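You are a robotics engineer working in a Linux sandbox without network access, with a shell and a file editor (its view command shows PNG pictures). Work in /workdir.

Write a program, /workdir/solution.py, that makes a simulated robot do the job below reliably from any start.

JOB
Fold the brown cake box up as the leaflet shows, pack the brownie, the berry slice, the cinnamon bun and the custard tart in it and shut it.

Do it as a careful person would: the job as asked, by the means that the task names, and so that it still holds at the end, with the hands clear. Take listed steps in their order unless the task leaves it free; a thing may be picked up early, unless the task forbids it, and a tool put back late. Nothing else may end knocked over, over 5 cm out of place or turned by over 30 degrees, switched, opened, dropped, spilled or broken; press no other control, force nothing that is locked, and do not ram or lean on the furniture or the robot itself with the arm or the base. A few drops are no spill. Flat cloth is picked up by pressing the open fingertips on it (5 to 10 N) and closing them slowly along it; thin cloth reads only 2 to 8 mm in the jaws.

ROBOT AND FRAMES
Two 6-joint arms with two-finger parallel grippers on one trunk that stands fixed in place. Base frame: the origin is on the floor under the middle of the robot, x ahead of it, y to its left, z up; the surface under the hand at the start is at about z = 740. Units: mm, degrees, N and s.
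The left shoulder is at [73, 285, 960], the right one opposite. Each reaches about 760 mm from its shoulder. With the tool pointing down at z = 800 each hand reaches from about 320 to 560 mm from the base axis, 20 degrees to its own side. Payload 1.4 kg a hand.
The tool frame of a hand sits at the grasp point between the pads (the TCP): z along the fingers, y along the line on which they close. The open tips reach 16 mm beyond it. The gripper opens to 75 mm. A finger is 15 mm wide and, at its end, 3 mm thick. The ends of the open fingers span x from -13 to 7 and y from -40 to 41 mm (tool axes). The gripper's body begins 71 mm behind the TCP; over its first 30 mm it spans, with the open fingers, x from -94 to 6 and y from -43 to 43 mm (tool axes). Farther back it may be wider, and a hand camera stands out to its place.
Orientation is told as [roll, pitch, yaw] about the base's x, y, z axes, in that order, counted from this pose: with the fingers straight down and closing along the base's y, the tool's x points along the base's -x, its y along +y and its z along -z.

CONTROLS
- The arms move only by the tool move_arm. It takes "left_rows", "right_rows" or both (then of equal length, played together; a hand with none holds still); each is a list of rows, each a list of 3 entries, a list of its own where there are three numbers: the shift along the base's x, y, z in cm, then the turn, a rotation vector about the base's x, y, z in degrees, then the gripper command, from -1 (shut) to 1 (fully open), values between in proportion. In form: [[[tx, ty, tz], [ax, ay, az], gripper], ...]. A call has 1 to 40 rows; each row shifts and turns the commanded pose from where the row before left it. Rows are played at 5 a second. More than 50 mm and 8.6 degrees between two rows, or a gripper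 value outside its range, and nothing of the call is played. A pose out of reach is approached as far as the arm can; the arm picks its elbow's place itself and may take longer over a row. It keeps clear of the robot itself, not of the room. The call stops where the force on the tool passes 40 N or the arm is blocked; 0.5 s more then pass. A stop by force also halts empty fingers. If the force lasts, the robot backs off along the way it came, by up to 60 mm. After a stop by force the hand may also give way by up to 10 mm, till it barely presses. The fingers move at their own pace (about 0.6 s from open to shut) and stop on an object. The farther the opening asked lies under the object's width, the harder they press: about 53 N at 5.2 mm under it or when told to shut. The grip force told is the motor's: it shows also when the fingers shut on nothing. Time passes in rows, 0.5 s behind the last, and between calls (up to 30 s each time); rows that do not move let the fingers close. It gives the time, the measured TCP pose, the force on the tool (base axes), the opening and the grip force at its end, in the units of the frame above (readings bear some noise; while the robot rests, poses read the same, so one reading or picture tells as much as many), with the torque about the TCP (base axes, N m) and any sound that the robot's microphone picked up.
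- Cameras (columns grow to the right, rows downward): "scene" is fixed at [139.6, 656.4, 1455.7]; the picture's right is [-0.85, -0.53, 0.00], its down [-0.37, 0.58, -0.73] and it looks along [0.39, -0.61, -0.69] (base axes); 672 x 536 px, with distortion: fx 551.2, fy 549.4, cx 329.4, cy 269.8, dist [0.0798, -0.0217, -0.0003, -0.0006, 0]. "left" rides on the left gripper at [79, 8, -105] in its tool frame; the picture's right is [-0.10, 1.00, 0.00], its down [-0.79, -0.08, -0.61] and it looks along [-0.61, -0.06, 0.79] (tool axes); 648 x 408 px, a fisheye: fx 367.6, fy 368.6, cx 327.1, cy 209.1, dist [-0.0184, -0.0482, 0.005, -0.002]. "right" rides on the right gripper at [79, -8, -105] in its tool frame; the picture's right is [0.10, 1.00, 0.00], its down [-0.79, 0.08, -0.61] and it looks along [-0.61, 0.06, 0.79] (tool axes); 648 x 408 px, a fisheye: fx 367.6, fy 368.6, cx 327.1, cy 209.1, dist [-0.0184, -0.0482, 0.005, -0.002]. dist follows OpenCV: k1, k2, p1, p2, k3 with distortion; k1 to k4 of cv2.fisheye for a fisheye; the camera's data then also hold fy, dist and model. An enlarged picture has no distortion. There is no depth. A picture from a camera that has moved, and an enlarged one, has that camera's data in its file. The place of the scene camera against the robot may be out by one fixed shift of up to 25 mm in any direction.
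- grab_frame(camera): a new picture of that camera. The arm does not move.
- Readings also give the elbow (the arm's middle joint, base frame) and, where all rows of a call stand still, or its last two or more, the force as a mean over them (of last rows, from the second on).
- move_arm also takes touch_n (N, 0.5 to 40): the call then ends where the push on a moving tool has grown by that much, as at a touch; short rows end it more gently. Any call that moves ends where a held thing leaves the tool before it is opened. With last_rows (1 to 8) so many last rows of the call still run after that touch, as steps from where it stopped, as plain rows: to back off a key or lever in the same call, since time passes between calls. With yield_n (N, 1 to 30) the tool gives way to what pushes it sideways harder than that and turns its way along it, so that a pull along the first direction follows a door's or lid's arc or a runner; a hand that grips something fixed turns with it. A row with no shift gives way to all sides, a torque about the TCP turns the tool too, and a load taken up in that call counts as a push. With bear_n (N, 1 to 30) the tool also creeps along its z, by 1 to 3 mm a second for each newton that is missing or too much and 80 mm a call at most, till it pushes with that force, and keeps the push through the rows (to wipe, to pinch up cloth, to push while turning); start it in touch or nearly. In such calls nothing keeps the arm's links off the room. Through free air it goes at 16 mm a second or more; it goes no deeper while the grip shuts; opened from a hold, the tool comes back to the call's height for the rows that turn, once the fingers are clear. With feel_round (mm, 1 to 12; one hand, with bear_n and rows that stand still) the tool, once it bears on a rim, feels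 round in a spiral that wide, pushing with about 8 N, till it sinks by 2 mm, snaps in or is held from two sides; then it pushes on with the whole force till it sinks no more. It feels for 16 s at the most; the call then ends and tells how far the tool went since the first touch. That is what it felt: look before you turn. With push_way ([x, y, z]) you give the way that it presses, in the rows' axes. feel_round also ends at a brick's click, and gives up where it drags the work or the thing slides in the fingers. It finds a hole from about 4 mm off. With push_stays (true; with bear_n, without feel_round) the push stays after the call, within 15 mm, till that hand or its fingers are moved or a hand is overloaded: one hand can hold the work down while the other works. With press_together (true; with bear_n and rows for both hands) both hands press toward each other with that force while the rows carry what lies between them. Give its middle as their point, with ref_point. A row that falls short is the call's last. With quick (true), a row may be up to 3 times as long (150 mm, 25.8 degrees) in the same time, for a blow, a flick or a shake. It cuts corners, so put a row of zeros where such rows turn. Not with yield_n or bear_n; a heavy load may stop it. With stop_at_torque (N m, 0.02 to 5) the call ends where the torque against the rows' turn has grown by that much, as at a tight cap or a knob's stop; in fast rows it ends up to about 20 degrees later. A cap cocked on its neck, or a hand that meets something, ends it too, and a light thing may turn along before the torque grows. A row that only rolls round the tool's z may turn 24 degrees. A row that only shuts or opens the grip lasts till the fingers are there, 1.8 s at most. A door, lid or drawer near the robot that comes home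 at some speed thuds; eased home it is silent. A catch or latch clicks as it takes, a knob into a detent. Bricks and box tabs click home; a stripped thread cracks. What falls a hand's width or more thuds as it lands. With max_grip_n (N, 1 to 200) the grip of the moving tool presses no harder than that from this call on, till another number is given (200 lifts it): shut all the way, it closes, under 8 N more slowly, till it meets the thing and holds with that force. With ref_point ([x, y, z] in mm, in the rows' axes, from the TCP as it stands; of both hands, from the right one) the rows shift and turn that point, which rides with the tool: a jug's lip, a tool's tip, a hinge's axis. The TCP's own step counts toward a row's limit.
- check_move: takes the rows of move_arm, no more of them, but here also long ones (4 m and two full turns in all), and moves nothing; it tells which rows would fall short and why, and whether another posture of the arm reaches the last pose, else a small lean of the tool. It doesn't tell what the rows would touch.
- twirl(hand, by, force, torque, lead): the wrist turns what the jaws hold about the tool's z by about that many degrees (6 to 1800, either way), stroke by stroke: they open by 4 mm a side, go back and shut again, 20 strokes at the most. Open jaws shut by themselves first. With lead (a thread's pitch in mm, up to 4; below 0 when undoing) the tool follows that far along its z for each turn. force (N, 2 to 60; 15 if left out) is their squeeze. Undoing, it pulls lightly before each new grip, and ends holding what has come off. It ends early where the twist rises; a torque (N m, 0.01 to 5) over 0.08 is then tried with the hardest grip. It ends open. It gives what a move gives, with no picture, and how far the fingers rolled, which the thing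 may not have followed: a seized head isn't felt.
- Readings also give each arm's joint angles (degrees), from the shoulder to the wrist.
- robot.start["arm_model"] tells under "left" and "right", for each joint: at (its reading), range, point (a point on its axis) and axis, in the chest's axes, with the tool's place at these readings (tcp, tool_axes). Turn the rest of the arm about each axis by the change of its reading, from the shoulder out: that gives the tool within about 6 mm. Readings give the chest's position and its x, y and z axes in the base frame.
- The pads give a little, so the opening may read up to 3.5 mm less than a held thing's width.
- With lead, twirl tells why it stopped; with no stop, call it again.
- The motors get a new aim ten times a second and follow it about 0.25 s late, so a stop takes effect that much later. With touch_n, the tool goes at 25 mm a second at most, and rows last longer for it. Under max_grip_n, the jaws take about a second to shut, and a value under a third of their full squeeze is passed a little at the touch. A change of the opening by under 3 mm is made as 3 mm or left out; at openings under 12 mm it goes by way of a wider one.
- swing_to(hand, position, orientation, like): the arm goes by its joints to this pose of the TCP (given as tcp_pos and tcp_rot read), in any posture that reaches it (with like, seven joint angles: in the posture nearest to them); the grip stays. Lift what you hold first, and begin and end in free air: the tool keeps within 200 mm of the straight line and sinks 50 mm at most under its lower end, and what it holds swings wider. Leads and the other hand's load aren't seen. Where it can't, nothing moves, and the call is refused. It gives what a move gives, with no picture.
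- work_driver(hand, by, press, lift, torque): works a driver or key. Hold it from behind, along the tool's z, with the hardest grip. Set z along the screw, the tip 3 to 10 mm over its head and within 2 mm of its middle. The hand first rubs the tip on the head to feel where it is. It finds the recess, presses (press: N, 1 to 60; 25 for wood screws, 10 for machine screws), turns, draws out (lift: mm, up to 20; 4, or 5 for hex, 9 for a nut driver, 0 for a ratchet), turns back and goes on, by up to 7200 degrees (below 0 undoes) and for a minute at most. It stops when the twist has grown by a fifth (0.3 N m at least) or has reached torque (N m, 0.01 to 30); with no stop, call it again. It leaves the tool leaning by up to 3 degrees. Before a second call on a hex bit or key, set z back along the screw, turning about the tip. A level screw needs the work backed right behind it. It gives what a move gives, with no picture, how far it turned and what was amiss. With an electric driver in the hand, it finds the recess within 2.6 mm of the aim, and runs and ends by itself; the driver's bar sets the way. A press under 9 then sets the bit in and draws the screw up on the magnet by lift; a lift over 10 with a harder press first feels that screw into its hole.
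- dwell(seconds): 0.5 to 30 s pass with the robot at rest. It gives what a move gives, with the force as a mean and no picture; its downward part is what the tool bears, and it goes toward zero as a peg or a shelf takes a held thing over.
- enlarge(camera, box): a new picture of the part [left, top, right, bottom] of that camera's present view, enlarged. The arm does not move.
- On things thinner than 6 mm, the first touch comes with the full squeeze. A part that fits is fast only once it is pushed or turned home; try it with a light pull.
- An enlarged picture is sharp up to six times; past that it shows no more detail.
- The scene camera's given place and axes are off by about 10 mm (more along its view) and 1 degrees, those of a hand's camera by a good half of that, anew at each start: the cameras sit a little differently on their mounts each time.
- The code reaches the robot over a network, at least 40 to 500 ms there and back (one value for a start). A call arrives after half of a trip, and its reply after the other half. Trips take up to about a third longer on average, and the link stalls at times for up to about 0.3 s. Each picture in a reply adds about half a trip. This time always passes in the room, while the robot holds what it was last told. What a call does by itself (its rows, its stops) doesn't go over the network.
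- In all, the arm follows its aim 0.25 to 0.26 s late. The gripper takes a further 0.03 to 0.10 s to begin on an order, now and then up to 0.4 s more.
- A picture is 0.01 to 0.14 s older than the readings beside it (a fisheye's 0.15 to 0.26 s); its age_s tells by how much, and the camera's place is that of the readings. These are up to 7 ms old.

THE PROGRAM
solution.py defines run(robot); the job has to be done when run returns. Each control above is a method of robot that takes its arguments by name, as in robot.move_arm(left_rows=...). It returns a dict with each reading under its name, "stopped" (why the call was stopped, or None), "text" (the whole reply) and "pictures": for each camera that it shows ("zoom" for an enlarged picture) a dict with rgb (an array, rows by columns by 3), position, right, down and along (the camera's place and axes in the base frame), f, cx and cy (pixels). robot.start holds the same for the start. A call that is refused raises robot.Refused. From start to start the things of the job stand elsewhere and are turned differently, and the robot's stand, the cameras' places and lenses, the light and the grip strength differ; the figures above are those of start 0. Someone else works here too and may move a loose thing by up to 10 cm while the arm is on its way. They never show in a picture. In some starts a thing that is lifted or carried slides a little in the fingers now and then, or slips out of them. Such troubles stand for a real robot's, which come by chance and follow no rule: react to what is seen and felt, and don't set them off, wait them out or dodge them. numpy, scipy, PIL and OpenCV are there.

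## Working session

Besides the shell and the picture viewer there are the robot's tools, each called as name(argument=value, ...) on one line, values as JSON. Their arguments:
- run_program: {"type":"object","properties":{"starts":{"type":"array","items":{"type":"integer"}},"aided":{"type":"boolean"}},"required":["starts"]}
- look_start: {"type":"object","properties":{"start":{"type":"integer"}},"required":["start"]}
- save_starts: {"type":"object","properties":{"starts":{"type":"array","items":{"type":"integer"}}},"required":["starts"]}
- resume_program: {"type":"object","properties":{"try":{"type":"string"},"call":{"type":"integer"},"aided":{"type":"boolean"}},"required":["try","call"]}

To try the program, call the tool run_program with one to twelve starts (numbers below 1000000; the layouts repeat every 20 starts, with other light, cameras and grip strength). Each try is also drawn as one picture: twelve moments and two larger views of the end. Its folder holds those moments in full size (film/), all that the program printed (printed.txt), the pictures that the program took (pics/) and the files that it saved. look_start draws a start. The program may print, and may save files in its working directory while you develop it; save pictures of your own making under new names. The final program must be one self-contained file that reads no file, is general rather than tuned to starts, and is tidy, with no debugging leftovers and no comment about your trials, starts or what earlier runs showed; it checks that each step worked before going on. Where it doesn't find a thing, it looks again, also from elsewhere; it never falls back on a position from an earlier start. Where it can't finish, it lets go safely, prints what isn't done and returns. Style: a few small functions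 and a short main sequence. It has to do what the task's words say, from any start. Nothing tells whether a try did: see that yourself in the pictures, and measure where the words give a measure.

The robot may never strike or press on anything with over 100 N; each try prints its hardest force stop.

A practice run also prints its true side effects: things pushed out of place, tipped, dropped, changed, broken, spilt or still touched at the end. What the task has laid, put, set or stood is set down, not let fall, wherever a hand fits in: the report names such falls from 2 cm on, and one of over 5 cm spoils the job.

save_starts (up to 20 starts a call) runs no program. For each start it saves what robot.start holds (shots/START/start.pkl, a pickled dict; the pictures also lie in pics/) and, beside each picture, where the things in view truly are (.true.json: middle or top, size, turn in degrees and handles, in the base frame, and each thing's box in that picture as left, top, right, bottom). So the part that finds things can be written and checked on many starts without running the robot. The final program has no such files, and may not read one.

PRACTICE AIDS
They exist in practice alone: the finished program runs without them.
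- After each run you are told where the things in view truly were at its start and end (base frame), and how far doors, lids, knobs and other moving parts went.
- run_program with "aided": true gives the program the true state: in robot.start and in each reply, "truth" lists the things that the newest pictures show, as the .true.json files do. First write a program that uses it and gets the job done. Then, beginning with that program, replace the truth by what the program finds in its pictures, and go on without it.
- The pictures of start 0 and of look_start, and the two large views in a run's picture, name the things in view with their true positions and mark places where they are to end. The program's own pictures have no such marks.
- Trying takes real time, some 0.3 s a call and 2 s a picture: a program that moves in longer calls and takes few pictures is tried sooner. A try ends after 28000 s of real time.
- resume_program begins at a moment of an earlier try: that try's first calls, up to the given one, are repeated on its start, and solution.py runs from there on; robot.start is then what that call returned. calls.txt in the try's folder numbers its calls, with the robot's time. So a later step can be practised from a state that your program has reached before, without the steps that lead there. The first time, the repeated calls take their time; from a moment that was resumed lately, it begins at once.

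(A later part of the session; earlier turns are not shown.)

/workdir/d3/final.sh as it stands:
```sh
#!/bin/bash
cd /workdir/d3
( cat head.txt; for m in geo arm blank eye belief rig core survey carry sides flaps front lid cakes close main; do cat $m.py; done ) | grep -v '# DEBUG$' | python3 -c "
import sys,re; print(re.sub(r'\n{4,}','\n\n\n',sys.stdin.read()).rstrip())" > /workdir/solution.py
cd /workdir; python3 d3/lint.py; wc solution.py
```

```bash
cd /workdir && d3/final.sh && cp solution.py tmp/final_v2.py && diff tmp/final_v1.py solution.py; python3 -m pyflakes solution.py
```

```text
unused globals: ['panel_shape']
Belief unused members: set()
Trouble unused members: set()
Rig unused members: set()
Stance unused members: set()
long lines: 3 max 170
 1880 12642 93581 solution.py
339,340c339,350
< def prepare(pic):
<     """Adds a picture's colours, its brightness and its brownness. The gripper at its foot, and all of about that hue, count as grey."""
---
> def gripper_in(pic, mount, width):
>     """Marks where a camera's own gripper lies in its picture."""
>     covered = np.zeros(pic['rgb'].shape[:2], np.uint8)
>     finger = np.vstack([FINGER[0], FINGER[2], [[-80, 0, -68], [7, 0, -72], [7, 25, -72], [7, 25, -58]]]) + [0, width / 2, 0]
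>     palm = np.array([[x, y, z] for x, z in ((9, -66), (9, -100), (-90, -70)) for y in np.linspace(-45, 45, 7)])
>     for part in (finger, finger * [1, -1, 1], palm):
>         cv2.fillConvexPoly(covered, cv2.convexHull(project(pic, apply(inv(mount), part)).astype(np.int32)), 1)
>     return covered > 0
> 
> 
> def prepare(pic, mount, width):
>     """Adds a picture's colours, its brightness and its brownness. The gripper, and all of about its hue, count as grey."""
343c353
<     plain = (np.abs(hues - np.median(hues[-25:, 220:440], axis=(0, 1))).max(2) < 0.07) & (rgb.max(2) < 245) & (rgb.min(2) > 15)
---
>     plain = (np.abs(hues - np.median(hues[gripper_in(pic, mount, width)], axis=0)).max(2) < 0.07) & (rgb.max(2) < 245) & (rgb.min(2) > 15)
398,402c408
<     finger = np.vstack([FINGER[0], FINGER[2], [[-80, 0, -68], [7, 0, -72], [7, 25, -72], [7, 25, -58]]]) + [0, width / 2, 0]
<     palm = np.array([[x, y, z] for x, z in ((9, -66), (9, -100), (-90, -70)) for y in np.linspace(-45, 45, 7)])
<     for part in (finger, finger * [1, -1, 1], palm):
<         cv2.fillConvexPoly(covered, cv2.convexHull(project(pic, apply(inv(mount), part)).astype(np.int32)), 1)
<     pic['clear'] = ~grown(covered, 3)
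---
>     pic['clear'] = ~grown(covered | gripper_in(pic, mount, width), 3)
597c603
<             self.fit_mount(hand, prepare(robot.start['pictures'][hand]))
---
>             self.fit_mount(hand, prepare(robot.start['pictures'][hand], self.mount[hand], self.width(hand)))
689c695
<         pic, other = prepare(self.last['pictures'][hand]), OTHER[hand]
---
>         pic, other = prepare(self.last['pictures'][hand], self.mount[hand], self.width(hand)), OTHER[hand]
python3.13: No module named pyflakes
```

run_program(starts=[300,310,311,312,313,314,315,316,317,318,319])

```text
start 300: the program ran to its end; ended at 1337 s after 618 calls; force stops 1, the hardest at 49 N; side effects: none; picture: runs/095_start300/film.png
truly, at the start (base frame, mm): brown cake box middle [326.0, 50.0, 741.0], turned -36.0 degrees; brownie middle [448.0, -179.0, 759.0], turned -60.0 degrees; brown cake box inside top [327.0, 51.0, 743.0], turned -36.0 degrees; berry slice middle [490.0, -258.0, 759.0], turned -66.0 degrees; cinnamon bun middle [365.0, -223.0, 761.0], turned -43.0 degrees; custard tart middle [407.0, -300.0, 759.0], turned -63.0 degrees; brown cake box front wall middle [258.0, -46.0, 741.0], turned to -0.0 degrees (shut 90.0, open 0.0); brown cake box left side middle [235.0, 115.0, 741.0], turned to 0.0 degrees (shut 90.0, open 0.0); brown cake box left front ear middle [167.0, 20.0, 741.0], turned to -0.0 degrees (shut 90.0, open 0.0); brown cake box wall top middle [241.0, -69.0, 741.0], turned to -0.0 degrees (shut 90.0, open 0.0); brown cake box inner wall middle [224.0, -92.0, 741.0], turned to 0.0 degrees (shut 90.0, open 0.0); brown cake box right side middle [417.0, -16.0, 741.0], turned to 0.0 degrees (shut 90.0, open 0.0); brown cake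 box right front ear middle [349.0, -111.0, 741.0], turned to -0.0 degrees (shut 90.0, open 0.0); brown cake box back wall middle [395.0, 145.0, 741.0], turned to -0.0 degrees (shut 90.0, open 0.0); brown cake box left back ear middle [304.0, 210.0, 741.0], turned to 0.0 degrees (shut 90.0, open 0.0); brown cake box right back ear middle [485.0, 79.0, 741.0], turned to 0.0 degrees (shut 90.0, open 0.0)
truly, at the end (base frame, mm): serving slate middle [428.0, -240.0, 744.0], turned -63.0 degrees; brown cake box left back ear middle [360.0, 209.0, 767.0], turned to 89.5 degrees (shut 90.0, open 0.0)
truly, parts that move: brown cake box front wall turns from 90 (shut) to 0 (open) degrees: -0 at the start, -0 to 90.8 on the way, 89.5 at the end; brown cake box left side turns from 90 (shut) to 0 (open) degrees: 0 at the start, 0 to 134 on the way, 90.1 at the end; brown cake box left front ear turns from 90 (shut) to 0 (open) degrees: -0 at the start, -0 to 162.8 on the way, 89.6 at the end; brown cake box wall top turns from 90 (shut) to 0 (open) degrees: -0 at the start, -0 to 98.1 on the way, 83.1 at the end; brown cake box inner wall turns from 90 (shut) to 0 (open) degrees: 0 at the start, 0 to 108.5 on the way, 96 at the end; brown cake box right side turns from 90 (shut) to 0 (open) degrees: 0 at the start, 0 to 147.9 on the way, 89.6 at the end; brown cake box right front ear turns from 90 (shut) to 0 (open) degrees: -0 at the start, -21.7 to 160.9 on the way, 89.6 at the end; brown cake box back wall turns from 90 (shut) to 0 (open) degrees: -0 at the start, -2.1 to 90.5 on the way, 87.7 at the end
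Another try to crease the right side wall: the left hand ran into something.
The box is folded, packed and shut.

start 310: the program ran to its end; ended at 1348 s after 567 calls; force stops 1, the hardest at 40 N; side effects: none; picture: runs/095_start310/film.png
truly, at the start (base frame, mm): brown cake box middle [368.0, 164.0, 741.0], turned 2.0 degrees; brownie middle [612.0, -214.0, 759.0], turned -116.0 degrees; brown cake box inside top [368.0, 166.0, 743.0], turned 2.0 degrees; berry slice middle [570.0, -293.0, 759.0], turned -122.0 degrees; cinnamon bun middle [529.0, -170.0, 761.0], turned -99.0 degrees; custard tart middle [488.0, -248.0, 759.0], turned -119.0 degrees; brown cake box left front ear middle [260.0, 43.0, 741.0], turned to -0.0 degrees (shut 90.0, open 0.0); brown cake box front wall middle [372.0, 47.0, 741.0], turned to -0.0 degrees (shut 90.0, open 0.0); brown cake box wall top middle [373.0, 18.0, 741.0], turned to -0.0 degrees (shut 90.0, open 0.0); brown cake box left side middle [256.0, 160.0, 741.0], turned to 0.0 degrees (shut 90.0, open 0.0); brown cake box inner wall middle [374.0, -10.0, 741.0], turned to -0.0 degrees (shut 90.0, open 0.0); serving slate middle [550.0, -232.0, 744.0], turned -119.0 degrees; brown cake box right front ear middle [484.0, 51.0, 741.0], turned to -0.0 degrees (shut 90.0, open 0.0); brown cake box left back ear middle [252.0, 277.0, 741.0], turned to 0.0 degrees (shut 90.0, open 0.0); brown cake box right side middle [480.0, 168.0, 741.0], turned to 0.0 degrees (shut 90.0, open 0.0); brown cake box back wall middle [364.0, 282.0, 741.0], turned to -0.0 degrees (shut 90.0, open 0.0)
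truly, at the end (base frame, mm): 
truly, parts that move: brown cake box left front ear turns from 90 (shut) to 0 (open) degrees: -0 at the start, -0 to 163.4 on the way, 89.6 at the end; brown cake box front wall turns from 90 (shut) to 0 (open) degrees: -0 at the start, -0 to 90.5 on the way, 89.5 at the end; brown cake box wall top turns from 90 (shut) to 0 (open) degrees: -0 at the start, -0 to 98.4 on the way, 83.1 at the end; brown cake box left side turns from 90 (shut) to 0 (open) degrees: 0 at the start, 0 to 131.4 on the way, 89.7 at the end; brown cake box inner wall turns from 90 (shut) to 0 (open) degrees: -0 at the start, -0 to 108.5 on the way, 96 at the end; brown cake box right front ear turns from 90 (shut) to 0 (open) degrees: -0 at the start, -25.7 to 162.6 on the way, 89.6 at the end; brown cake box left back ear turns from 90 (shut) to 0 (open) degrees: 0 at the start, 0 to 163 on the way, 89.5 at the end; brown cake box right side turns from 90 (shut) to 0 (open) degrees: 0 at the start, 0 to 149.3 on the way, 89.6 at the end
Another try to raise the left side wall: the left hand ran into something.
The box is folded, packed and shut.

start 311: the program ran to its end; ended at 1353 s after 616 calls; force stops 0; side effects: none; picture: runs/095_start311/film.png
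truly, at the start (base frame, mm): brown cake box middle [282.0, 141.0, 741.0], turned -10.0 degrees; brownie middle [297.0, -278.0, 759.0], turned 138.0 degrees; brown cake box inside top [282.0, 143.0, 743.0], turned -10.0 degrees; berry slice middle [234.0, -215.0, 759.0], turned 132.0 degrees; cinnamon bun middle [363.0, -211.0, 761.0], turned 155.0 degrees; custard tart middle [300.0, -150.0, 759.0], turned 135.0 degrees; serving slate middle [298.0, -213.0, 744.0], turned 135.0 degrees; brown cake box front wall middle [261.0, 25.0, 741.0], turned to -0.0 degrees (shut 90.0, open 0.0); brown cake box wall top middle [256.0, -3.0, 741.0], turned to -0.0 degrees (shut 90.0, open 0.0); brown cake box inner wall middle [251.0, -31.0, 741.0], turned to 0.0 degrees (shut 90.0, open 0.0); brown cake box left front ear middle [151.0, 45.0, 741.0], turned to -0.0 degrees (shut 90.0, open 0.0); brown cake box right front ear middle [372.0, 6.0, 741.0], turned to -0.0 degrees (shut 90.0, open 0.0); brown cake box left side middle [171.0, 161.0, 741.0], turned to 0.0 degrees (shut 90.0, open 0.0); brown cake box right side middle [392.0, 121.0, 741.0], turned to 0.0 degrees (shut 90.0, open 0.0); brown cake box back wall middle [302.0, 256.0, 741.0], turned to -0.0 degrees (shut 90.0, open 0.0); brown cake box left back ear middle [192.0, 275.0, 741.0], turned to 0.0 degrees (shut 90.0, open 0.0)
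truly, at the end (base frame, mm): brown cake box middle [377.0, 145.0, 741.0], turned -24.0 degrees; brown cake box left back ear middle [360.0, 249.0, 767.0], turned to 89.5 degrees (shut 90.0, open 0.0); serving slate middle [298.0, -213.0, 744.0], turned 135.0 degrees; brown cake box back wall middle [415.0, 229.0, 767.0], turned to 87.7 degrees (shut 90.0, open 0.0); brown cake box left lid wing middle [306.0, 182.0, 769.0], turned to 96.6 degrees (shut 90.0, open 0.0); brown cake box left side middle [298.0, 180.0, 767.0], turned to 89.7 degrees (shut 90.0, open 0.0)
truly, parts that move: brown cake box front wall turns from 90 (shut) to 0 (open) degrees: -0 at the start, -0 to 90.6 on the way, 89.5 at the end; brown cake box wall top turns from 90 (shut) to 0 (open) degrees: -0 at the start, -0 to 97.7 on the way, 84.7 at the end; brown cake box inner wall turns from 90 (shut) to 0 (open) degrees: 0 at the start, 0 to 108 on the way, 94.4 at the end; brown cake box left front ear turns from 90 (shut) to 0 (open) degrees: -0 at the start, -0 to 163 on the way, 89.6 at the end; brown cake box right front ear turns from 90 (shut) to 0 (open) degrees: -0 at the start, -24.2 to 163.6 on the way, 89.6 at the end; brown cake box left side turns from 90 (shut) to 0 (open) degrees: 0 at the start, 0 to 131.8 on the way, 89.7 at the end; brown cake box right side turns from 90 (shut) to 0 (open) degrees: 0 at the start, 0 to 148.7 on the way, 89.6 at the end; brown cake box back wall turns from 90 (shut) to 0 (open) degrees: -0 at the start, -1.5 to 90.5 on the way, 87.7 at the end
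Another try to pack a cake: the right arm did not get through.
The box is folded, packed and shut.

start 312: the program ran to its end; ended at 1572 s after 651 calls; force stops 0; side effects: none; picture: runs/095_start312/film.png
truly, at the start (base frame, mm): brown cake box middle [398.0, 190.0, 741.0], turned -8.0 degrees; brownie middle [411.0, -222.0, 759.0], turned 86.0 degrees; brown cake box inside top [398.0, 192.0, 743.0], turned -8.0 degrees; berry slice middle [421.0, -134.0, 759.0], turned 80.0 degrees; cinnamon bun middle [505.0, -232.0, 761.0], turned 103.0 degrees; custard tart middle [513.0, -145.0, 759.0], turned 83.0 degrees; serving slate middle [462.0, -183.0, 744.0], turned 83.0 degrees; brown cake box left front ear middle [270.0, 90.0, 741.0], turned to -0.0 degrees (shut 90.0, open 0.0); brown cake box left side middle [287.0, 206.0, 741.0], turned to 0.0 degrees (shut 90.0, open 0.0); brown cake box front wall middle [381.0, 74.0, 741.0], turned to -0.0 degrees (shut 90.0, open 0.0); brown cake box inner wall middle [373.0, 17.0, 741.0], turned to 0.0 degrees (shut 90.0, open 0.0); brown cake box wall top middle [377.0, 45.0, 741.0], turned to -0.0 degrees (shut 90.0, open 0.0); brown cake box left back ear middle [305.0, 322.0, 741.0], turned to 0.0 degrees (shut 90.0, open 0.0); brown cake box back wall middle [415.0, 306.0, 741.0], turned to -0.0 degrees (shut 90.0, open 0.0); brown cake box right front ear middle [492.0, 57.0, 741.0], turned to -0.0 degrees (shut 90.0, open 0.0); brown cake box right side middle [509.0, 174.0, 741.0], turned to 0.0 degrees (shut 90.0, open 0.0)
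truly, at the end (base frame, mm): 
truly, parts that move: brown cake box left front ear turns from 90 (shut) to 0 (open) degrees: -0 at the start, -0 to 163.5 on the way, 89.6 at the end; brown cake box left side turns from 90 (shut) to 0 (open) degrees: 0 at the start, 0 to 133.3 on the way, 90.4 at the end; brown cake box front wall turns from 90 (shut) to 0 (open) degrees: -0 at the start, -0 to 90.6 on the way, 89.5 at the end; brown cake box inner wall turns from 90 (shut) to 0 (open) degrees: 0 at the start, 0 to 108.6 on the way, 93.6 at the end; brown cake box wall top turns from 90 (shut) to 0 (open) degrees: -0 at the start, -0 to 98.3 on the way, 85.5 at the end; brown cake box left back ear turns from 90 (shut) to 0 (open) degrees: 0 at the start, 0 to 165.6 on the way, 89.5 at the end; brown cake box back wall turns from 90 (shut) to 0 (open) degrees: -0 at the start, -1 to 90.6 on the way, 87.7 at the end; brown cake box right front ear turns from 90 (shut) to 0 (open) degrees: -0 at the start, -24.5 to 161.7 on the way, 89.6 at the end
The box is folded, packed and shut.

start 313: the program ran to its end; ended at 1260 s after 636 calls; force stops 0; side effects: none; picture: runs/095_start313/film.png
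truly, at the start (base frame, mm): brown cake box middle [431.0, 239.0, 741.0], turned 26.0 degrees; brownie middle [615.0, -184.0, 759.0], turned 179.0 degrees; brown cake box inside top [430.0, 240.0, 743.0], turned 26.0 degrees; berry slice middle [526.0, -178.0, 759.0], turned 173.0 degrees; cinnamon bun middle [621.0, -90.0, 761.0], turned -164.0 degrees; custard tart middle [533.0, -86.0, 759.0], turned 176.0 degrees; brown cake box left side middle [330.0, 189.0, 741.0], turned to 0.0 degrees (shut 90.0, open 0.0); brown cake box left front ear middle [382.0, 84.0, 741.0], turned to -0.0 degrees (shut 90.0, open 0.0); brown cake box left back ear middle [279.0, 294.0, 741.0], turned to 0.0 degrees (shut 90.0, open 0.0); brown cake box front wall middle [482.0, 133.0, 741.0], turned to -0.0 degrees (shut 90.0, open 0.0); brown cake box wall top middle [495.0, 107.0, 741.0], turned to -0.0 degrees (shut 90.0, open 0.0); brown cake box back wall middle [379.0, 344.0, 741.0], turned to -0.0 degrees (shut 90.0, open 0.0); brown cake box inner wall middle [508.0, 82.0, 741.0], turned to -0.0 degrees (shut 90.0, open 0.0); brown cake box right side middle [532.0, 288.0, 741.0], turned to 0.0 degrees (shut 90.0, open 0.0); brown cake box right front ear middle [583.0, 182.0, 741.0], turned to -0.0 degrees (shut 90.0, open 0.0); brown cake box right back ear middle [480.0, 393.0, 741.0], turned to 0.0 degrees (shut 90.0, open 0.0)
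truly, at the end (base frame, mm): brown cake box left back ear middle [358.0, 194.0, 767.0], turned to 89.5 degrees (shut 90.0, open 0.0)
truly, parts that move: brown cake box left side turns from 90 (shut) to 0 (open) degrees: 0 at the start, 0 to 129.7 on the way, 89.6 at the end; brown cake box left front ear turns from 90 (shut) to 0 (open) degrees: -0 at the start, -0 to 166.2 on the way, 89.6 at the end; brown cake box left back ear turns from 90 (shut) to 0 (open) degrees: 0 at the start, 0 to 163.7 on the way, 89.5 at the end; brown cake box front wall turns from 90 (shut) to 0 (open) degrees: -0 at the start, -0 to 90.6 on the way, 89.5 at the end; brown cake box wall top turns from 90 (shut) to 0 (open) degrees: -0 at the start, -0 to 98 on the way, 85.1 at the end; brown cake box back wall turns from 90 (shut) to 0 (open) degrees: -0 at the start, -1.6 to 90.5 on the way, 87.7 at the end; brown cake box inner wall turns from 90 (shut) to 0 (open) degrees: -0 at the start, -0 to 108.2 on the way, 94.1 at the end; brown cake box right side turns from 90 (shut) to 0 (open) degrees: 0 at the start, 0 to 149.2 on the way, 89.6 at the end
The box is folded, packed and shut.

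start 314: the program ran to its end; ended at 1203 s after 574 calls; force stops 0; side effects: none; picture: runs/095_start314/film.png
truly, at the start (base frame, mm): brown cake box middle [407.0, 114.0, 741.0], turned 32.0 degrees; brownie middle [585.0, -319.0, 759.0], turned 25.0 degrees; brown cake box inside top [406.0, 115.0, 743.0], turned 32.0 degrees; berry slice middle [667.0, -284.0, 759.0], turned 19.0 degrees; cinnamon bun middle [622.0, -405.0, 761.0], turned 42.0 degrees; custard tart middle [703.0, -370.0, 759.0], turned 22.0 degrees; brown cake box left side middle [312.0, 55.0, 741.0], turned to 0.0 degrees (shut 90.0, open 0.0); brown cake box left front ear middle [374.0, -45.0, 741.0], turned to -0.0 degrees (shut 90.0, open 0.0); brown cake box left back ear middle [250.0, 154.0, 741.0], turned to 0.0 degrees (shut 90.0, open 0.0); brown cake box front wall middle [469.0, 14.0, 741.0], turned to -0.0 degrees (shut 90.0, open 0.0); brown cake box back wall middle [345.0, 213.0, 741.0], turned to -0.0 degrees (shut 90.0, open 0.0); brown cake box wall top middle [484.0, -11.0, 741.0], turned to -0.0 degrees (shut 90.0, open 0.0); brown cake box inner wall middle [499.0, -35.0, 741.0], turned to -0.0 degrees (shut 90.0, open 0.0); brown cake box left lid wing middle [198.0, 258.0, 741.0], turned to 0.0 degrees (shut 90.0, open 0.0); brown cake box right side middle [502.0, 173.0, 741.0], turned to -0.0 degrees (shut 90.0, open 0.0); brown cake box lid middle [286.0, 309.0, 741.0], turned to -0.0 degrees (shut 90.0, open 0.0)
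truly, at the end (base frame, mm): brown cake box left back ear middle [364.0, 206.0, 767.0], turned to 89.5 degrees (shut 90.0, open 0.0)
truly, parts that move: brown cake box left side turns from 90 (shut) to 0 (open) degrees: 0 at the start, 0 to 133.5 on the way, 89.8 at the end; brown cake box left front ear turns from 90 (shut) to 0 (open) degrees: -0 at the start, -0 to 165.3 on the way, 89.6 at the end; brown cake box left back ear turns from 90 (shut) to 0 (open) degrees: 0 at the start, 0 to 165.4 on the way, 89.5 at the end; brown cake box front wall turns from 90 (shut) to 0 (open) degrees: -0 at the start, -0 to 90.7 on the way, 89.5 at the end; brown cake box back wall turns from 90 (shut) to 0 (open) degrees: -0 at the start, -2.1 to 90.5 on the way, 87.7 at the end; brown cake box wall top turns from 90 (shut) to 0 (open) degrees: -0 at the start, -0 to 98.3 on the way, 84.1 at the end; brown cake box inner wall turns from 90 (shut) to 0 (open) degrees: -0 at the start, -0 to 108.8 on the way, 95.1 at the end; brown cake box left lid wing turns from 90 (shut) to 0 (open) degrees: 0 at the start, 0 to 172 on the way, 97.1 at the end
The box is folded, packed and shut.

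start 315: the program ran to its end; ended at 1433 s after 678 calls; force stops 2, the hardest at 42 N; side effects: none; picture: runs/095_start315/film.png
truly, at the start (base frame, mm): brown cake box middle [407.0, 178.0, 741.0], turned 9.0 degrees; brownie middle [573.0, -217.0, 759.0], turned 178.0 degrees; brown cake box inside top [407.0, 180.0, 743.0], turned 9.0 degrees; berry slice middle [484.0, -211.0, 759.0], turned 172.0 degrees; cinnamon bun middle [579.0, -124.0, 761.0], turned -165.0 degrees; custard tart middle [491.0, -119.0, 759.0], turned 175.0 degrees; brown cake box left front ear middle [315.0, 45.0, 741.0], turned to -0.0 degrees (shut 90.0, open 0.0); brown cake box left side middle [297.0, 161.0, 741.0], turned to 0.0 degrees (shut 90.0, open 0.0); brown cake box front wall middle [425.0, 62.0, 741.0], turned to -0.0 degrees (shut 90.0, open 0.0); brown cake box wall top middle [430.0, 34.0, 741.0], turned to -0.0 degrees (shut 90.0, open 0.0); brown cake box inner wall middle [434.0, 6.0, 741.0], turned to 0.0 degrees (shut 90.0, open 0.0); brown cake box left back ear middle [279.0, 276.0, 741.0], turned to 0.0 degrees (shut 90.0, open 0.0); brown cake box back wall middle [389.0, 294.0, 741.0], turned to -0.0 degrees (shut 90.0, open 0.0); brown cake box right front ear middle [536.0, 80.0, 741.0], turned to -0.0 degrees (shut 90.0, open 0.0); brown cake box right side middle [518.0, 196.0, 741.0], turned to 0.0 degrees (shut 90.0, open 0.0); brown cake box right back ear middle [500.0, 311.0, 741.0], turned to 0.0 degrees (shut 90.0, open 0.0)
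truly, at the end (base frame, mm): 
truly, parts that move: brown cake box left front ear turns from 90 (shut) to 0 (open) degrees: -0 at the start, -0 to 163.8 on the way, 89.6 at the end; brown cake box left side turns from 90 (shut) to 0 (open) degrees: 0 at the start, 0 to 131 on the way, 90.1 at the end; brown cake box front wall turns from 90 (shut) to 0 (open) degrees: -0 at the start, -0 to 90.7 on the way, 89.5 at the end; brown cake box wall top turns from 90 (shut) to 0 (open) degrees: -0 at the start, -0 to 98.2 on the way, 84.5 at the end; brown cake box inner wall turns from 90 (shut) to 0 (open) degrees: 0 at the start, 0 to 109.1 on the way, 94.7 at the end; brown cake box left back ear turns from 90 (shut) to 0 (open) degrees: 0 at the start, 0 to 166 on the way, 89.5 at the end; brown cake box back wall turns from 90 (shut) to 0 (open) degrees: -0 at the start, -1.4 to 90.5 on the way, 87.7 at the end; brown cake box right front ear turns from 90 (shut) to 0 (open) degrees: -0 at the start, -25.1 to 162 on the way, 89.6 at the end
Another try to raise the right side wall: the left hand ran into something.
Another try to raise the left side wall: the left hand ran into something.
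The box is folded, packed and shut.

start 316: the program ran to its end; ended at 1263 s after 559 calls; force stops 1, the hardest at 40 N; side effects: none; picture: runs/095_start316/film.png
truly, at the start (base frame, mm): brown cake box middle [338.0, 130.0, 741.0], turned -20.0 degrees; brownie middle [301.0, -254.0, 759.0], turned 14.0 degrees; brown cake box inside top [339.0, 131.0, 743.0], turned -20.0 degrees; berry slice middle [388.0, -236.0, 759.0], turned 8.0 degrees; cinnamon bun middle [320.0, -346.0, 761.0], turned 31.0 degrees; custard tart middle [406.0, -327.0, 759.0], turned 11.0 degrees; serving slate middle [354.0, -290.0, 744.0], turned 11.0 degrees; brown cake box wall top middle [289.0, -8.0, 741.0], turned to -0.0 degrees (shut 90.0, open 0.0); brown cake box front wall middle [299.0, 19.0, 741.0], turned to -0.0 degrees (shut 90.0, open 0.0); brown cake box inner wall middle [280.0, -35.0, 741.0], turned to 0.0 degrees (shut 90.0, open 0.0); brown cake box left front ear middle [193.0, 57.0, 741.0], turned to -0.0 degrees (shut 90.0, open 0.0); brown cake box right front ear middle [404.0, -19.0, 741.0], turned to -0.0 degrees (shut 90.0, open 0.0); brown cake box left side middle [233.0, 168.0, 741.0], turned to 0.0 degrees (shut 90.0, open 0.0); brown cake box right side middle [444.0, 92.0, 741.0], turned to 0.0 degrees (shut 90.0, open 0.0); brown cake box back wall middle [378.0, 240.0, 741.0], turned to -0.0 degrees (shut 90.0, open 0.0); brown cake box left back ear middle [272.0, 277.0, 741.0], turned to 0.0 degrees (shut 90.0, open 0.0)
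truly, at the end (base frame, mm): serving slate middle [354.0, -290.0, 744.0], turned 11.0 degrees; brown cake box left back ear middle [357.0, 189.0, 767.0], turned to 89.6 degrees (shut 90.0, open 0.0)
truly, parts that move: brown cake box wall top turns from 90 (shut) to 0 (open) degrees: -0 at the start, -0 to 97.9 on the way, 81.9 at the end; brown cake box front wall turns from 90 (shut) to 0 (open) degrees: -0 at the start, -0 to 90.6 on the way, 89.5 at the end; brown cake box inner wall turns from 90 (shut) to 0 (open) degrees: 0 at the start, 0 to 109 on the way, 97.2 at the end; brown cake box left front ear turns from 90 (shut) to 0 (open) degrees: -0 at the start, -0 to 164.3 on the way, 89.6 at the end; brown cake box right front ear turns from 90 (shut) to 0 (open) degrees: -0 at the start, -24.1 to 163 on the way, 89.6 at the end; brown cake box left side turns from 90 (shut) to 0 (open) degrees: 0 at the start, 0 to 130.8 on the way, 89.6 at the end; brown cake box right side turns from 90 (shut) to 0 (open) degrees: 0 at the start, 0 to 148.8 on the way, 89.6 at the end; brown cake box back wall turns from 90 (shut) to 0 (open) degrees: -0 at the start, -1.2 to 90.5 on the way, 87.7 at the end
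Another try to raise the right side wall: the left hand ran into something.
The box is folded, packed and shut.

start 317: the program ran to its end; ended at 1378 s after 618 calls; force stops 0; side effects: none; picture: runs/095_start317/film.png
truly, at the start (base frame, mm): brown cake box middle [431.0, 278.0, 741.0], turned -24.0 degrees; brownie middle [533.0, -55.0, 759.0], turned -95.0 degrees; brown cake box inside top [432.0, 279.0, 743.0], turned -24.0 degrees; berry slice middle [521.0, -143.0, 759.0], turned -101.0 degrees; cinnamon bun middle [440.0, -42.0, 761.0], turned -78.0 degrees; custard tart middle [429.0, -130.0, 759.0], turned -98.0 degrees; brown cake box left front ear middle [281.0, 217.0, 741.0], turned to -0.0 degrees (shut 90.0, open 0.0); brown cake box front wall middle [383.0, 171.0, 741.0], turned to -0.0 degrees (shut 90.0, open 0.0); brown cake box left side middle [329.0, 324.0, 741.0], turned to 0.0 degrees (shut 90.0, open 0.0); brown cake box wall top middle [371.0, 145.0, 741.0], turned to -0.0 degrees (shut 90.0, open 0.0); brown cake box inner wall middle [359.0, 119.0, 741.0], turned to 0.0 degrees (shut 90.0, open 0.0); brown cake box right front ear middle [484.0, 124.0, 741.0], turned to -0.0 degrees (shut 90.0, open 0.0); brown cake box left back ear middle [378.0, 430.0, 741.0], turned to 0.0 degrees (shut 90.0, open 0.0); brown cake box right side middle [533.0, 231.0, 741.0], turned to 0.0 degrees (shut 90.0, open 0.0); brown cake box back wall middle [480.0, 384.0, 741.0], turned to -0.0 degrees (shut 90.0, open 0.0); brown cake box right back ear middle [582.0, 337.0, 741.0], turned to 0.0 degrees (shut 90.0, open 0.0)
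truly, at the end (base frame, mm): brown cake box left back ear middle [391.0, 205.0, 767.0], turned to 89.5 degrees (shut 90.0, open 0.0)
truly, parts that move: brown cake box left front ear turns from 90 (shut) to 0 (open) degrees: -0 at the start, -0 to 166.6 on the way, 89.6 at the end; brown cake box front wall turns from 90 (shut) to 0 (open) degrees: -0 at the start, -0 to 90.6 on the way, 89.5 at the end; brown cake box left side turns from 90 (shut) to 0 (open) degrees: 0 at the start, 0 to 129.2 on the way, 89.6 at the end; brown cake box wall top turns from 90 (shut) to 0 (open) degrees: -0 at the start, -2.3 to 98.1 on the way, 83.9 at the end; brown cake box inner wall turns from 90 (shut) to 0 (open) degrees: 0 at the start, -1.8 to 109.2 on the way, 95.3 at the end; brown cake box right front ear turns from 90 (shut) to 0 (open) degrees: -0 at the start, -23.8 to 162.9 on the way, 89.6 at the end; brown cake box left back ear turns from 90 (shut) to 0 (open) degrees: 0 at the start, 0 to 165.3 on the way, 89.5 at the end; brown cake box right side turns from 90 (shut) to 0 (open) degrees: 0 at the start, 0 to 148.9 on the way, 89.6 at the end
The box is folded, packed and shut.

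start 318: the program ran to its end; ended at 808 s after 379 calls; force stops 0; side effects: none; picture: runs/095_start318/film.png
truly, at the start (base frame, mm): brown cake box middle [376.0, 256.0, 741.0], turned 8.0 degrees; brownie middle [597.0, -202.0, 759.0], turned -157.0 degrees; brown cake box inside top [376.0, 258.0, 743.0], turned 8.0 degrees; berry slice middle [513.0, -233.0, 759.0], turned -163.0 degrees; cinnamon bun middle [564.0, -114.0, 761.0], turned -140.0 degrees; custard tart middle [482.0, -145.0, 759.0], turned -160.0 degrees; brown cake box left front ear middle [281.0, 124.0, 741.0], turned to -0.0 degrees (shut 90.0, open 0.0); brown cake box wall top middle [396.0, 111.0, 741.0], turned to -0.0 degrees (shut 90.0, open 0.0); brown cake box front wall middle [392.0, 140.0, 741.0], turned to -0.0 degrees (shut 90.0, open 0.0); brown cake box inner wall middle [400.0, 83.0, 741.0], turned to 0.0 degrees (shut 90.0, open 0.0); brown cake box left side middle [265.0, 241.0, 741.0], turned to 0.0 degrees (shut 90.0, open 0.0); brown cake box right front ear middle [503.0, 155.0, 741.0], turned to -0.0 degrees (shut 90.0, open 0.0); brown cake box right side middle [487.0, 271.0, 741.0], turned to 0.0 degrees (shut 90.0, open 0.0); brown cake box left back ear middle [249.0, 356.0, 741.0], turned to 0.0 degrees (shut 90.0, open 0.0); brown cake box back wall middle [360.0, 372.0, 741.0], turned to -0.0 degrees (shut 90.0, open 0.0); brown cake box right back ear middle [471.0, 387.0, 741.0], turned to 0.0 degrees (shut 90.0, open 0.0)
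truly, at the end (base frame, mm): brown cake box middle [446.0, 261.0, 742.0], turned 4.0 degrees; brownie middle [597.0, -202.0, 759.0], turned -157.0 degrees; brown cake box inside top [446.0, 263.0, 743.0], turned 4.0 degrees; berry slice middle [513.0, -233.0, 759.0], turned -163.0 degrees; cinnamon bun middle [564.0, -114.0, 761.0], turned -140.0 degrees; custard tart middle [482.0, -145.0, 759.0], turned -160.0 degrees; brown cake box left lid wing middle [329.0, 487.0, 742.0], turned to 0.0 degrees (shut 90.0, open 0.0); brown cake box lid flap middle [424.0, 597.0, 742.0], turned to 0.0 degrees (shut 90.0, open 0.0); brown cake box lid middle [431.0, 490.0, 741.0], turned to 0.0 degrees (shut 90.0, open 0.0); brown cake box left back ear middle [326.0, 370.0, 742.0], turned to 0.0 degrees (shut 90.0, open 0.0); brown cake box back wall middle [438.0, 378.0, 741.0], turned to -0.0 degrees (shut 90.0, open 0.0); brown cake box right lid wing middle [533.0, 500.0, 742.0], turned to 0.0 degrees (shut 90.0, open 0.0); brown cake box left side middle [334.0, 254.0, 742.0], turned to 0.0 degrees (shut 90.0, open 0.0); brown cake box right back ear middle [550.0, 385.0, 743.0], turned to 0.1 degrees (shut 90.0, open 0.0)
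truly, parts that move: brown cake box left front ear turns from 90 (shut) to 0 (open) degrees: -0 at the start, -0 to -0 on the way, 0 at the end; brown cake box wall top turns from 90 (shut) to 0 (open) degrees: -0 at the start, -0 to -0 on the way, -0 at the end; brown cake box front wall turns from 90 (shut) to 0 (open) degrees: -0 at the start, -0 to -0 on the way, 0 at the end; brown cake box inner wall turns from 90 (shut) to 0 (open) degrees: 0 at the start, 0 to 0 on the way, -0 at the end; brown cake box left side turns from 90 (shut) to 0 (open) degrees: 0 at the start, 0 to 0 on the way, 0 at the end; brown cake box right front ear turns from 90 (shut) to 0 (open) degrees: -0 at the start, -0.2 to 0.1 on the way, -0.2 at the end; brown cake box right side turns from 90 (shut) to 0 (open) degrees: 0 at the start, 0 to 4.4 on the way, 2.6 at the end; brown cake box left back ear turns from 90 (shut) to 0 (open) degrees: 0 at the start, 0 to 0 on the way, 0 at the end
Another try to crease the right side wall: the left hand missed the card.
Another try to crease the right side wall: the left hand missed the card.
Another try to crease the right side wall: the left hand missed the card.
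Another try to crease the right side wall: the left hand missed the card.
Another try to crease the right side wall: the left hand missed the card.
Stopped: could not crease the right side wall. Not done: fold the side walls up; fold the ears in; fold the front wall up and roll the inner wall over; raise the back wall and the lid; fold the wings and the tuck in; pack the cakes; shut the lid.

start 319: the program ran to its end; ended at 1239 s after 600 calls; force stops 0; side effects: none; picture: runs/095_start319/film.png
truly, at the start (base frame, mm): brown cake box middle [423.0, 152.0, 741.0], turned 28.0 degrees; brownie middle [651.0, -125.0, 759.0], turned -81.0 degrees; brown cake box inside top [422.0, 153.0, 743.0], turned 28.0 degrees; berry slice middle [662.0, -214.0, 759.0], turned -87.0 degrees; cinnamon bun middle [558.0, -136.0, 761.0], turned -64.0 degrees; custard tart middle [569.0, -224.0, 759.0], turned -84.0 degrees; brown cake box left side middle [324.0, 99.0, 741.0], turned to 0.0 degrees (shut 90.0, open 0.0); brown cake box left back ear middle [269.0, 202.0, 741.0], turned to 0.0 degrees (shut 90.0, open 0.0); brown cake box left front ear middle [379.0, -5.0, 741.0], turned to -0.0 degrees (shut 90.0, open 0.0); brown cake box back wall middle [368.0, 255.0, 741.0], turned to -0.0 degrees (shut 90.0, open 0.0); brown cake box front wall middle [478.0, 48.0, 741.0], turned to -0.0 degrees (shut 90.0, open 0.0); brown cake box wall top middle [491.0, 23.0, 741.0], turned to -0.0 degrees (shut 90.0, open 0.0); brown cake box inner wall middle [504.0, -3.0, 741.0], turned to -0.0 degrees (shut 90.0, open 0.0); brown cake box left lid wing middle [224.0, 310.0, 741.0], turned to 0.0 degrees (shut 90.0, open 0.0); brown cake box right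 side middle [522.0, 204.0, 741.0], turned to -0.0 degrees (shut 90.0, open 0.0); serving slate middle [610.0, -175.0, 744.0], turned -84.0 degrees
truly, at the end (base frame, mm): brown cake box left back ear middle [385.0, 197.0, 767.0], turned to 89.5 degrees (shut 90.0, open 0.0)
truly, parts that move: brown cake box left side turns from 90 (shut) to 0 (open) degrees: 0 at the start, 0 to 131.7 on the way, 90 at the end; brown cake box left back ear turns from 90 (shut) to 0 (open) degrees: 0 at the start, 0 to 167 on the way, 89.5 at the end; brown cake box left front ear turns from 90 (shut) to 0 (open) degrees: -0 at the start, -0 to 165.6 on the way, 89.6 at the end; brown cake box back wall turns from 90 (shut) to 0 (open) degrees: -0 at the start, -1.4 to 90.5 on the way, 87.7 at the end; brown cake box front wall turns from 90 (shut) to 0 (open) degrees: -0 at the start, -0.1 to 90.9 on the way, 89.5 at the end; brown cake box wall top turns from 90 (shut) to 0 (open) degrees: -0 at the start, -0 to 98.2 on the way, 84.2 at the end; brown cake box inner wall turns from 90 (shut) to 0 (open) degrees: -0 at the start, -0 to 108.7 on the way, 95 at the end; brown cake box left lid wing turns from 90 (shut) to 0 (open) degrees: 0 at the start, 0 to 172 on the way, 95.2 at the end
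The box is folded, packed and shut.
```

```bash
cd /workdir; cat tmp/verify.py; python3 tmp/verify.py '095_start3[01][0-79]'; ls runs/095_start318/pics/*.png | wc -l;  ls runs/095_start318/pics/*.png | xargs -n1 basename | tr '\n' ' '
```

```text
import sys,glob,json,cv2,numpy as np
tiles=[]
for d in sorted(glob.glob('runs/'+sys.argv[1])):
    P=sorted(glob.glob(d+'/pics/*.png'),key=lambda f:int(f.split('/')[-1].split('_')[0]))
    def high(f):
        j=json.load(open(f[:-3]+'json')); return 'right' in f and j['position'][2]>1040 and j['position'][1]>-60
    R=[f for f in P if high(f)]; row=[]
    for f in (R[-1] if R else P[-1],P[-1]):
        im=cv2.imread(f); b=cv2.blur(((im[...,2].astype(int)-im[...,0])>0.3*im.mean(2)).astype(np.float32),(151,151)); y,x=np.unravel_index(b.argmax(),b.shape)
        y=np.clip(y,150,258); x=np.clip(x,190,458); row.append(cv2.resize(im[y-150:y+150,x-190:x+190] if row else im[:380,84:564],(250,198),interpolation=cv2.INTER_AREA))
    t=np.hstack(row); cv2.putText(t,d.split('start')[1],(3,14),0,0.55,(0,255,255),2); tiles.append(t)
while len(tiles)%3: tiles.append(np.zeros_like(tiles[0]))
cv2.imwrite('tmp/v.png',np.vstack([np.hstack(tiles[i:i+3]) for i in range(0,len(tiles),3)]))
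65
000_left.png 000_right.png 000_scene.png 001_left.png 005_left.png 008_left.png 010_left.png 014_right.png 017_right.png 021_left.png 040_left.png 043_left.png 062_left.png 065_left.png 082_left.png 085_left.png 101_left.png 104_left.png 121_left.png 124_left.png 140_left.png 142_left.png 158_left.png 160_left.png 174_left.png 176_left.png 193_left.png 196_left.png 212_left.png 214_left.png 229_left.png 232_left.png 250_left.png 252_left.png 268_left.png 270_left.png 288_left.png 291_left.png 306_left.png 309_left.png 327_left.png 330_left.png 345_left.png 348_left.png 365_left.png 368_left.png 373_left.png 375_left.png 377_left.png 379_left.png 385_left.png 387_left.png 389_left.png 391_left.png 396_left.png 398_left.png 400_left.png 403_left.png 408_left.png 410_left.png 412_left.png 414_left.png 419_left.png 422_left.png 424_left.png 
```

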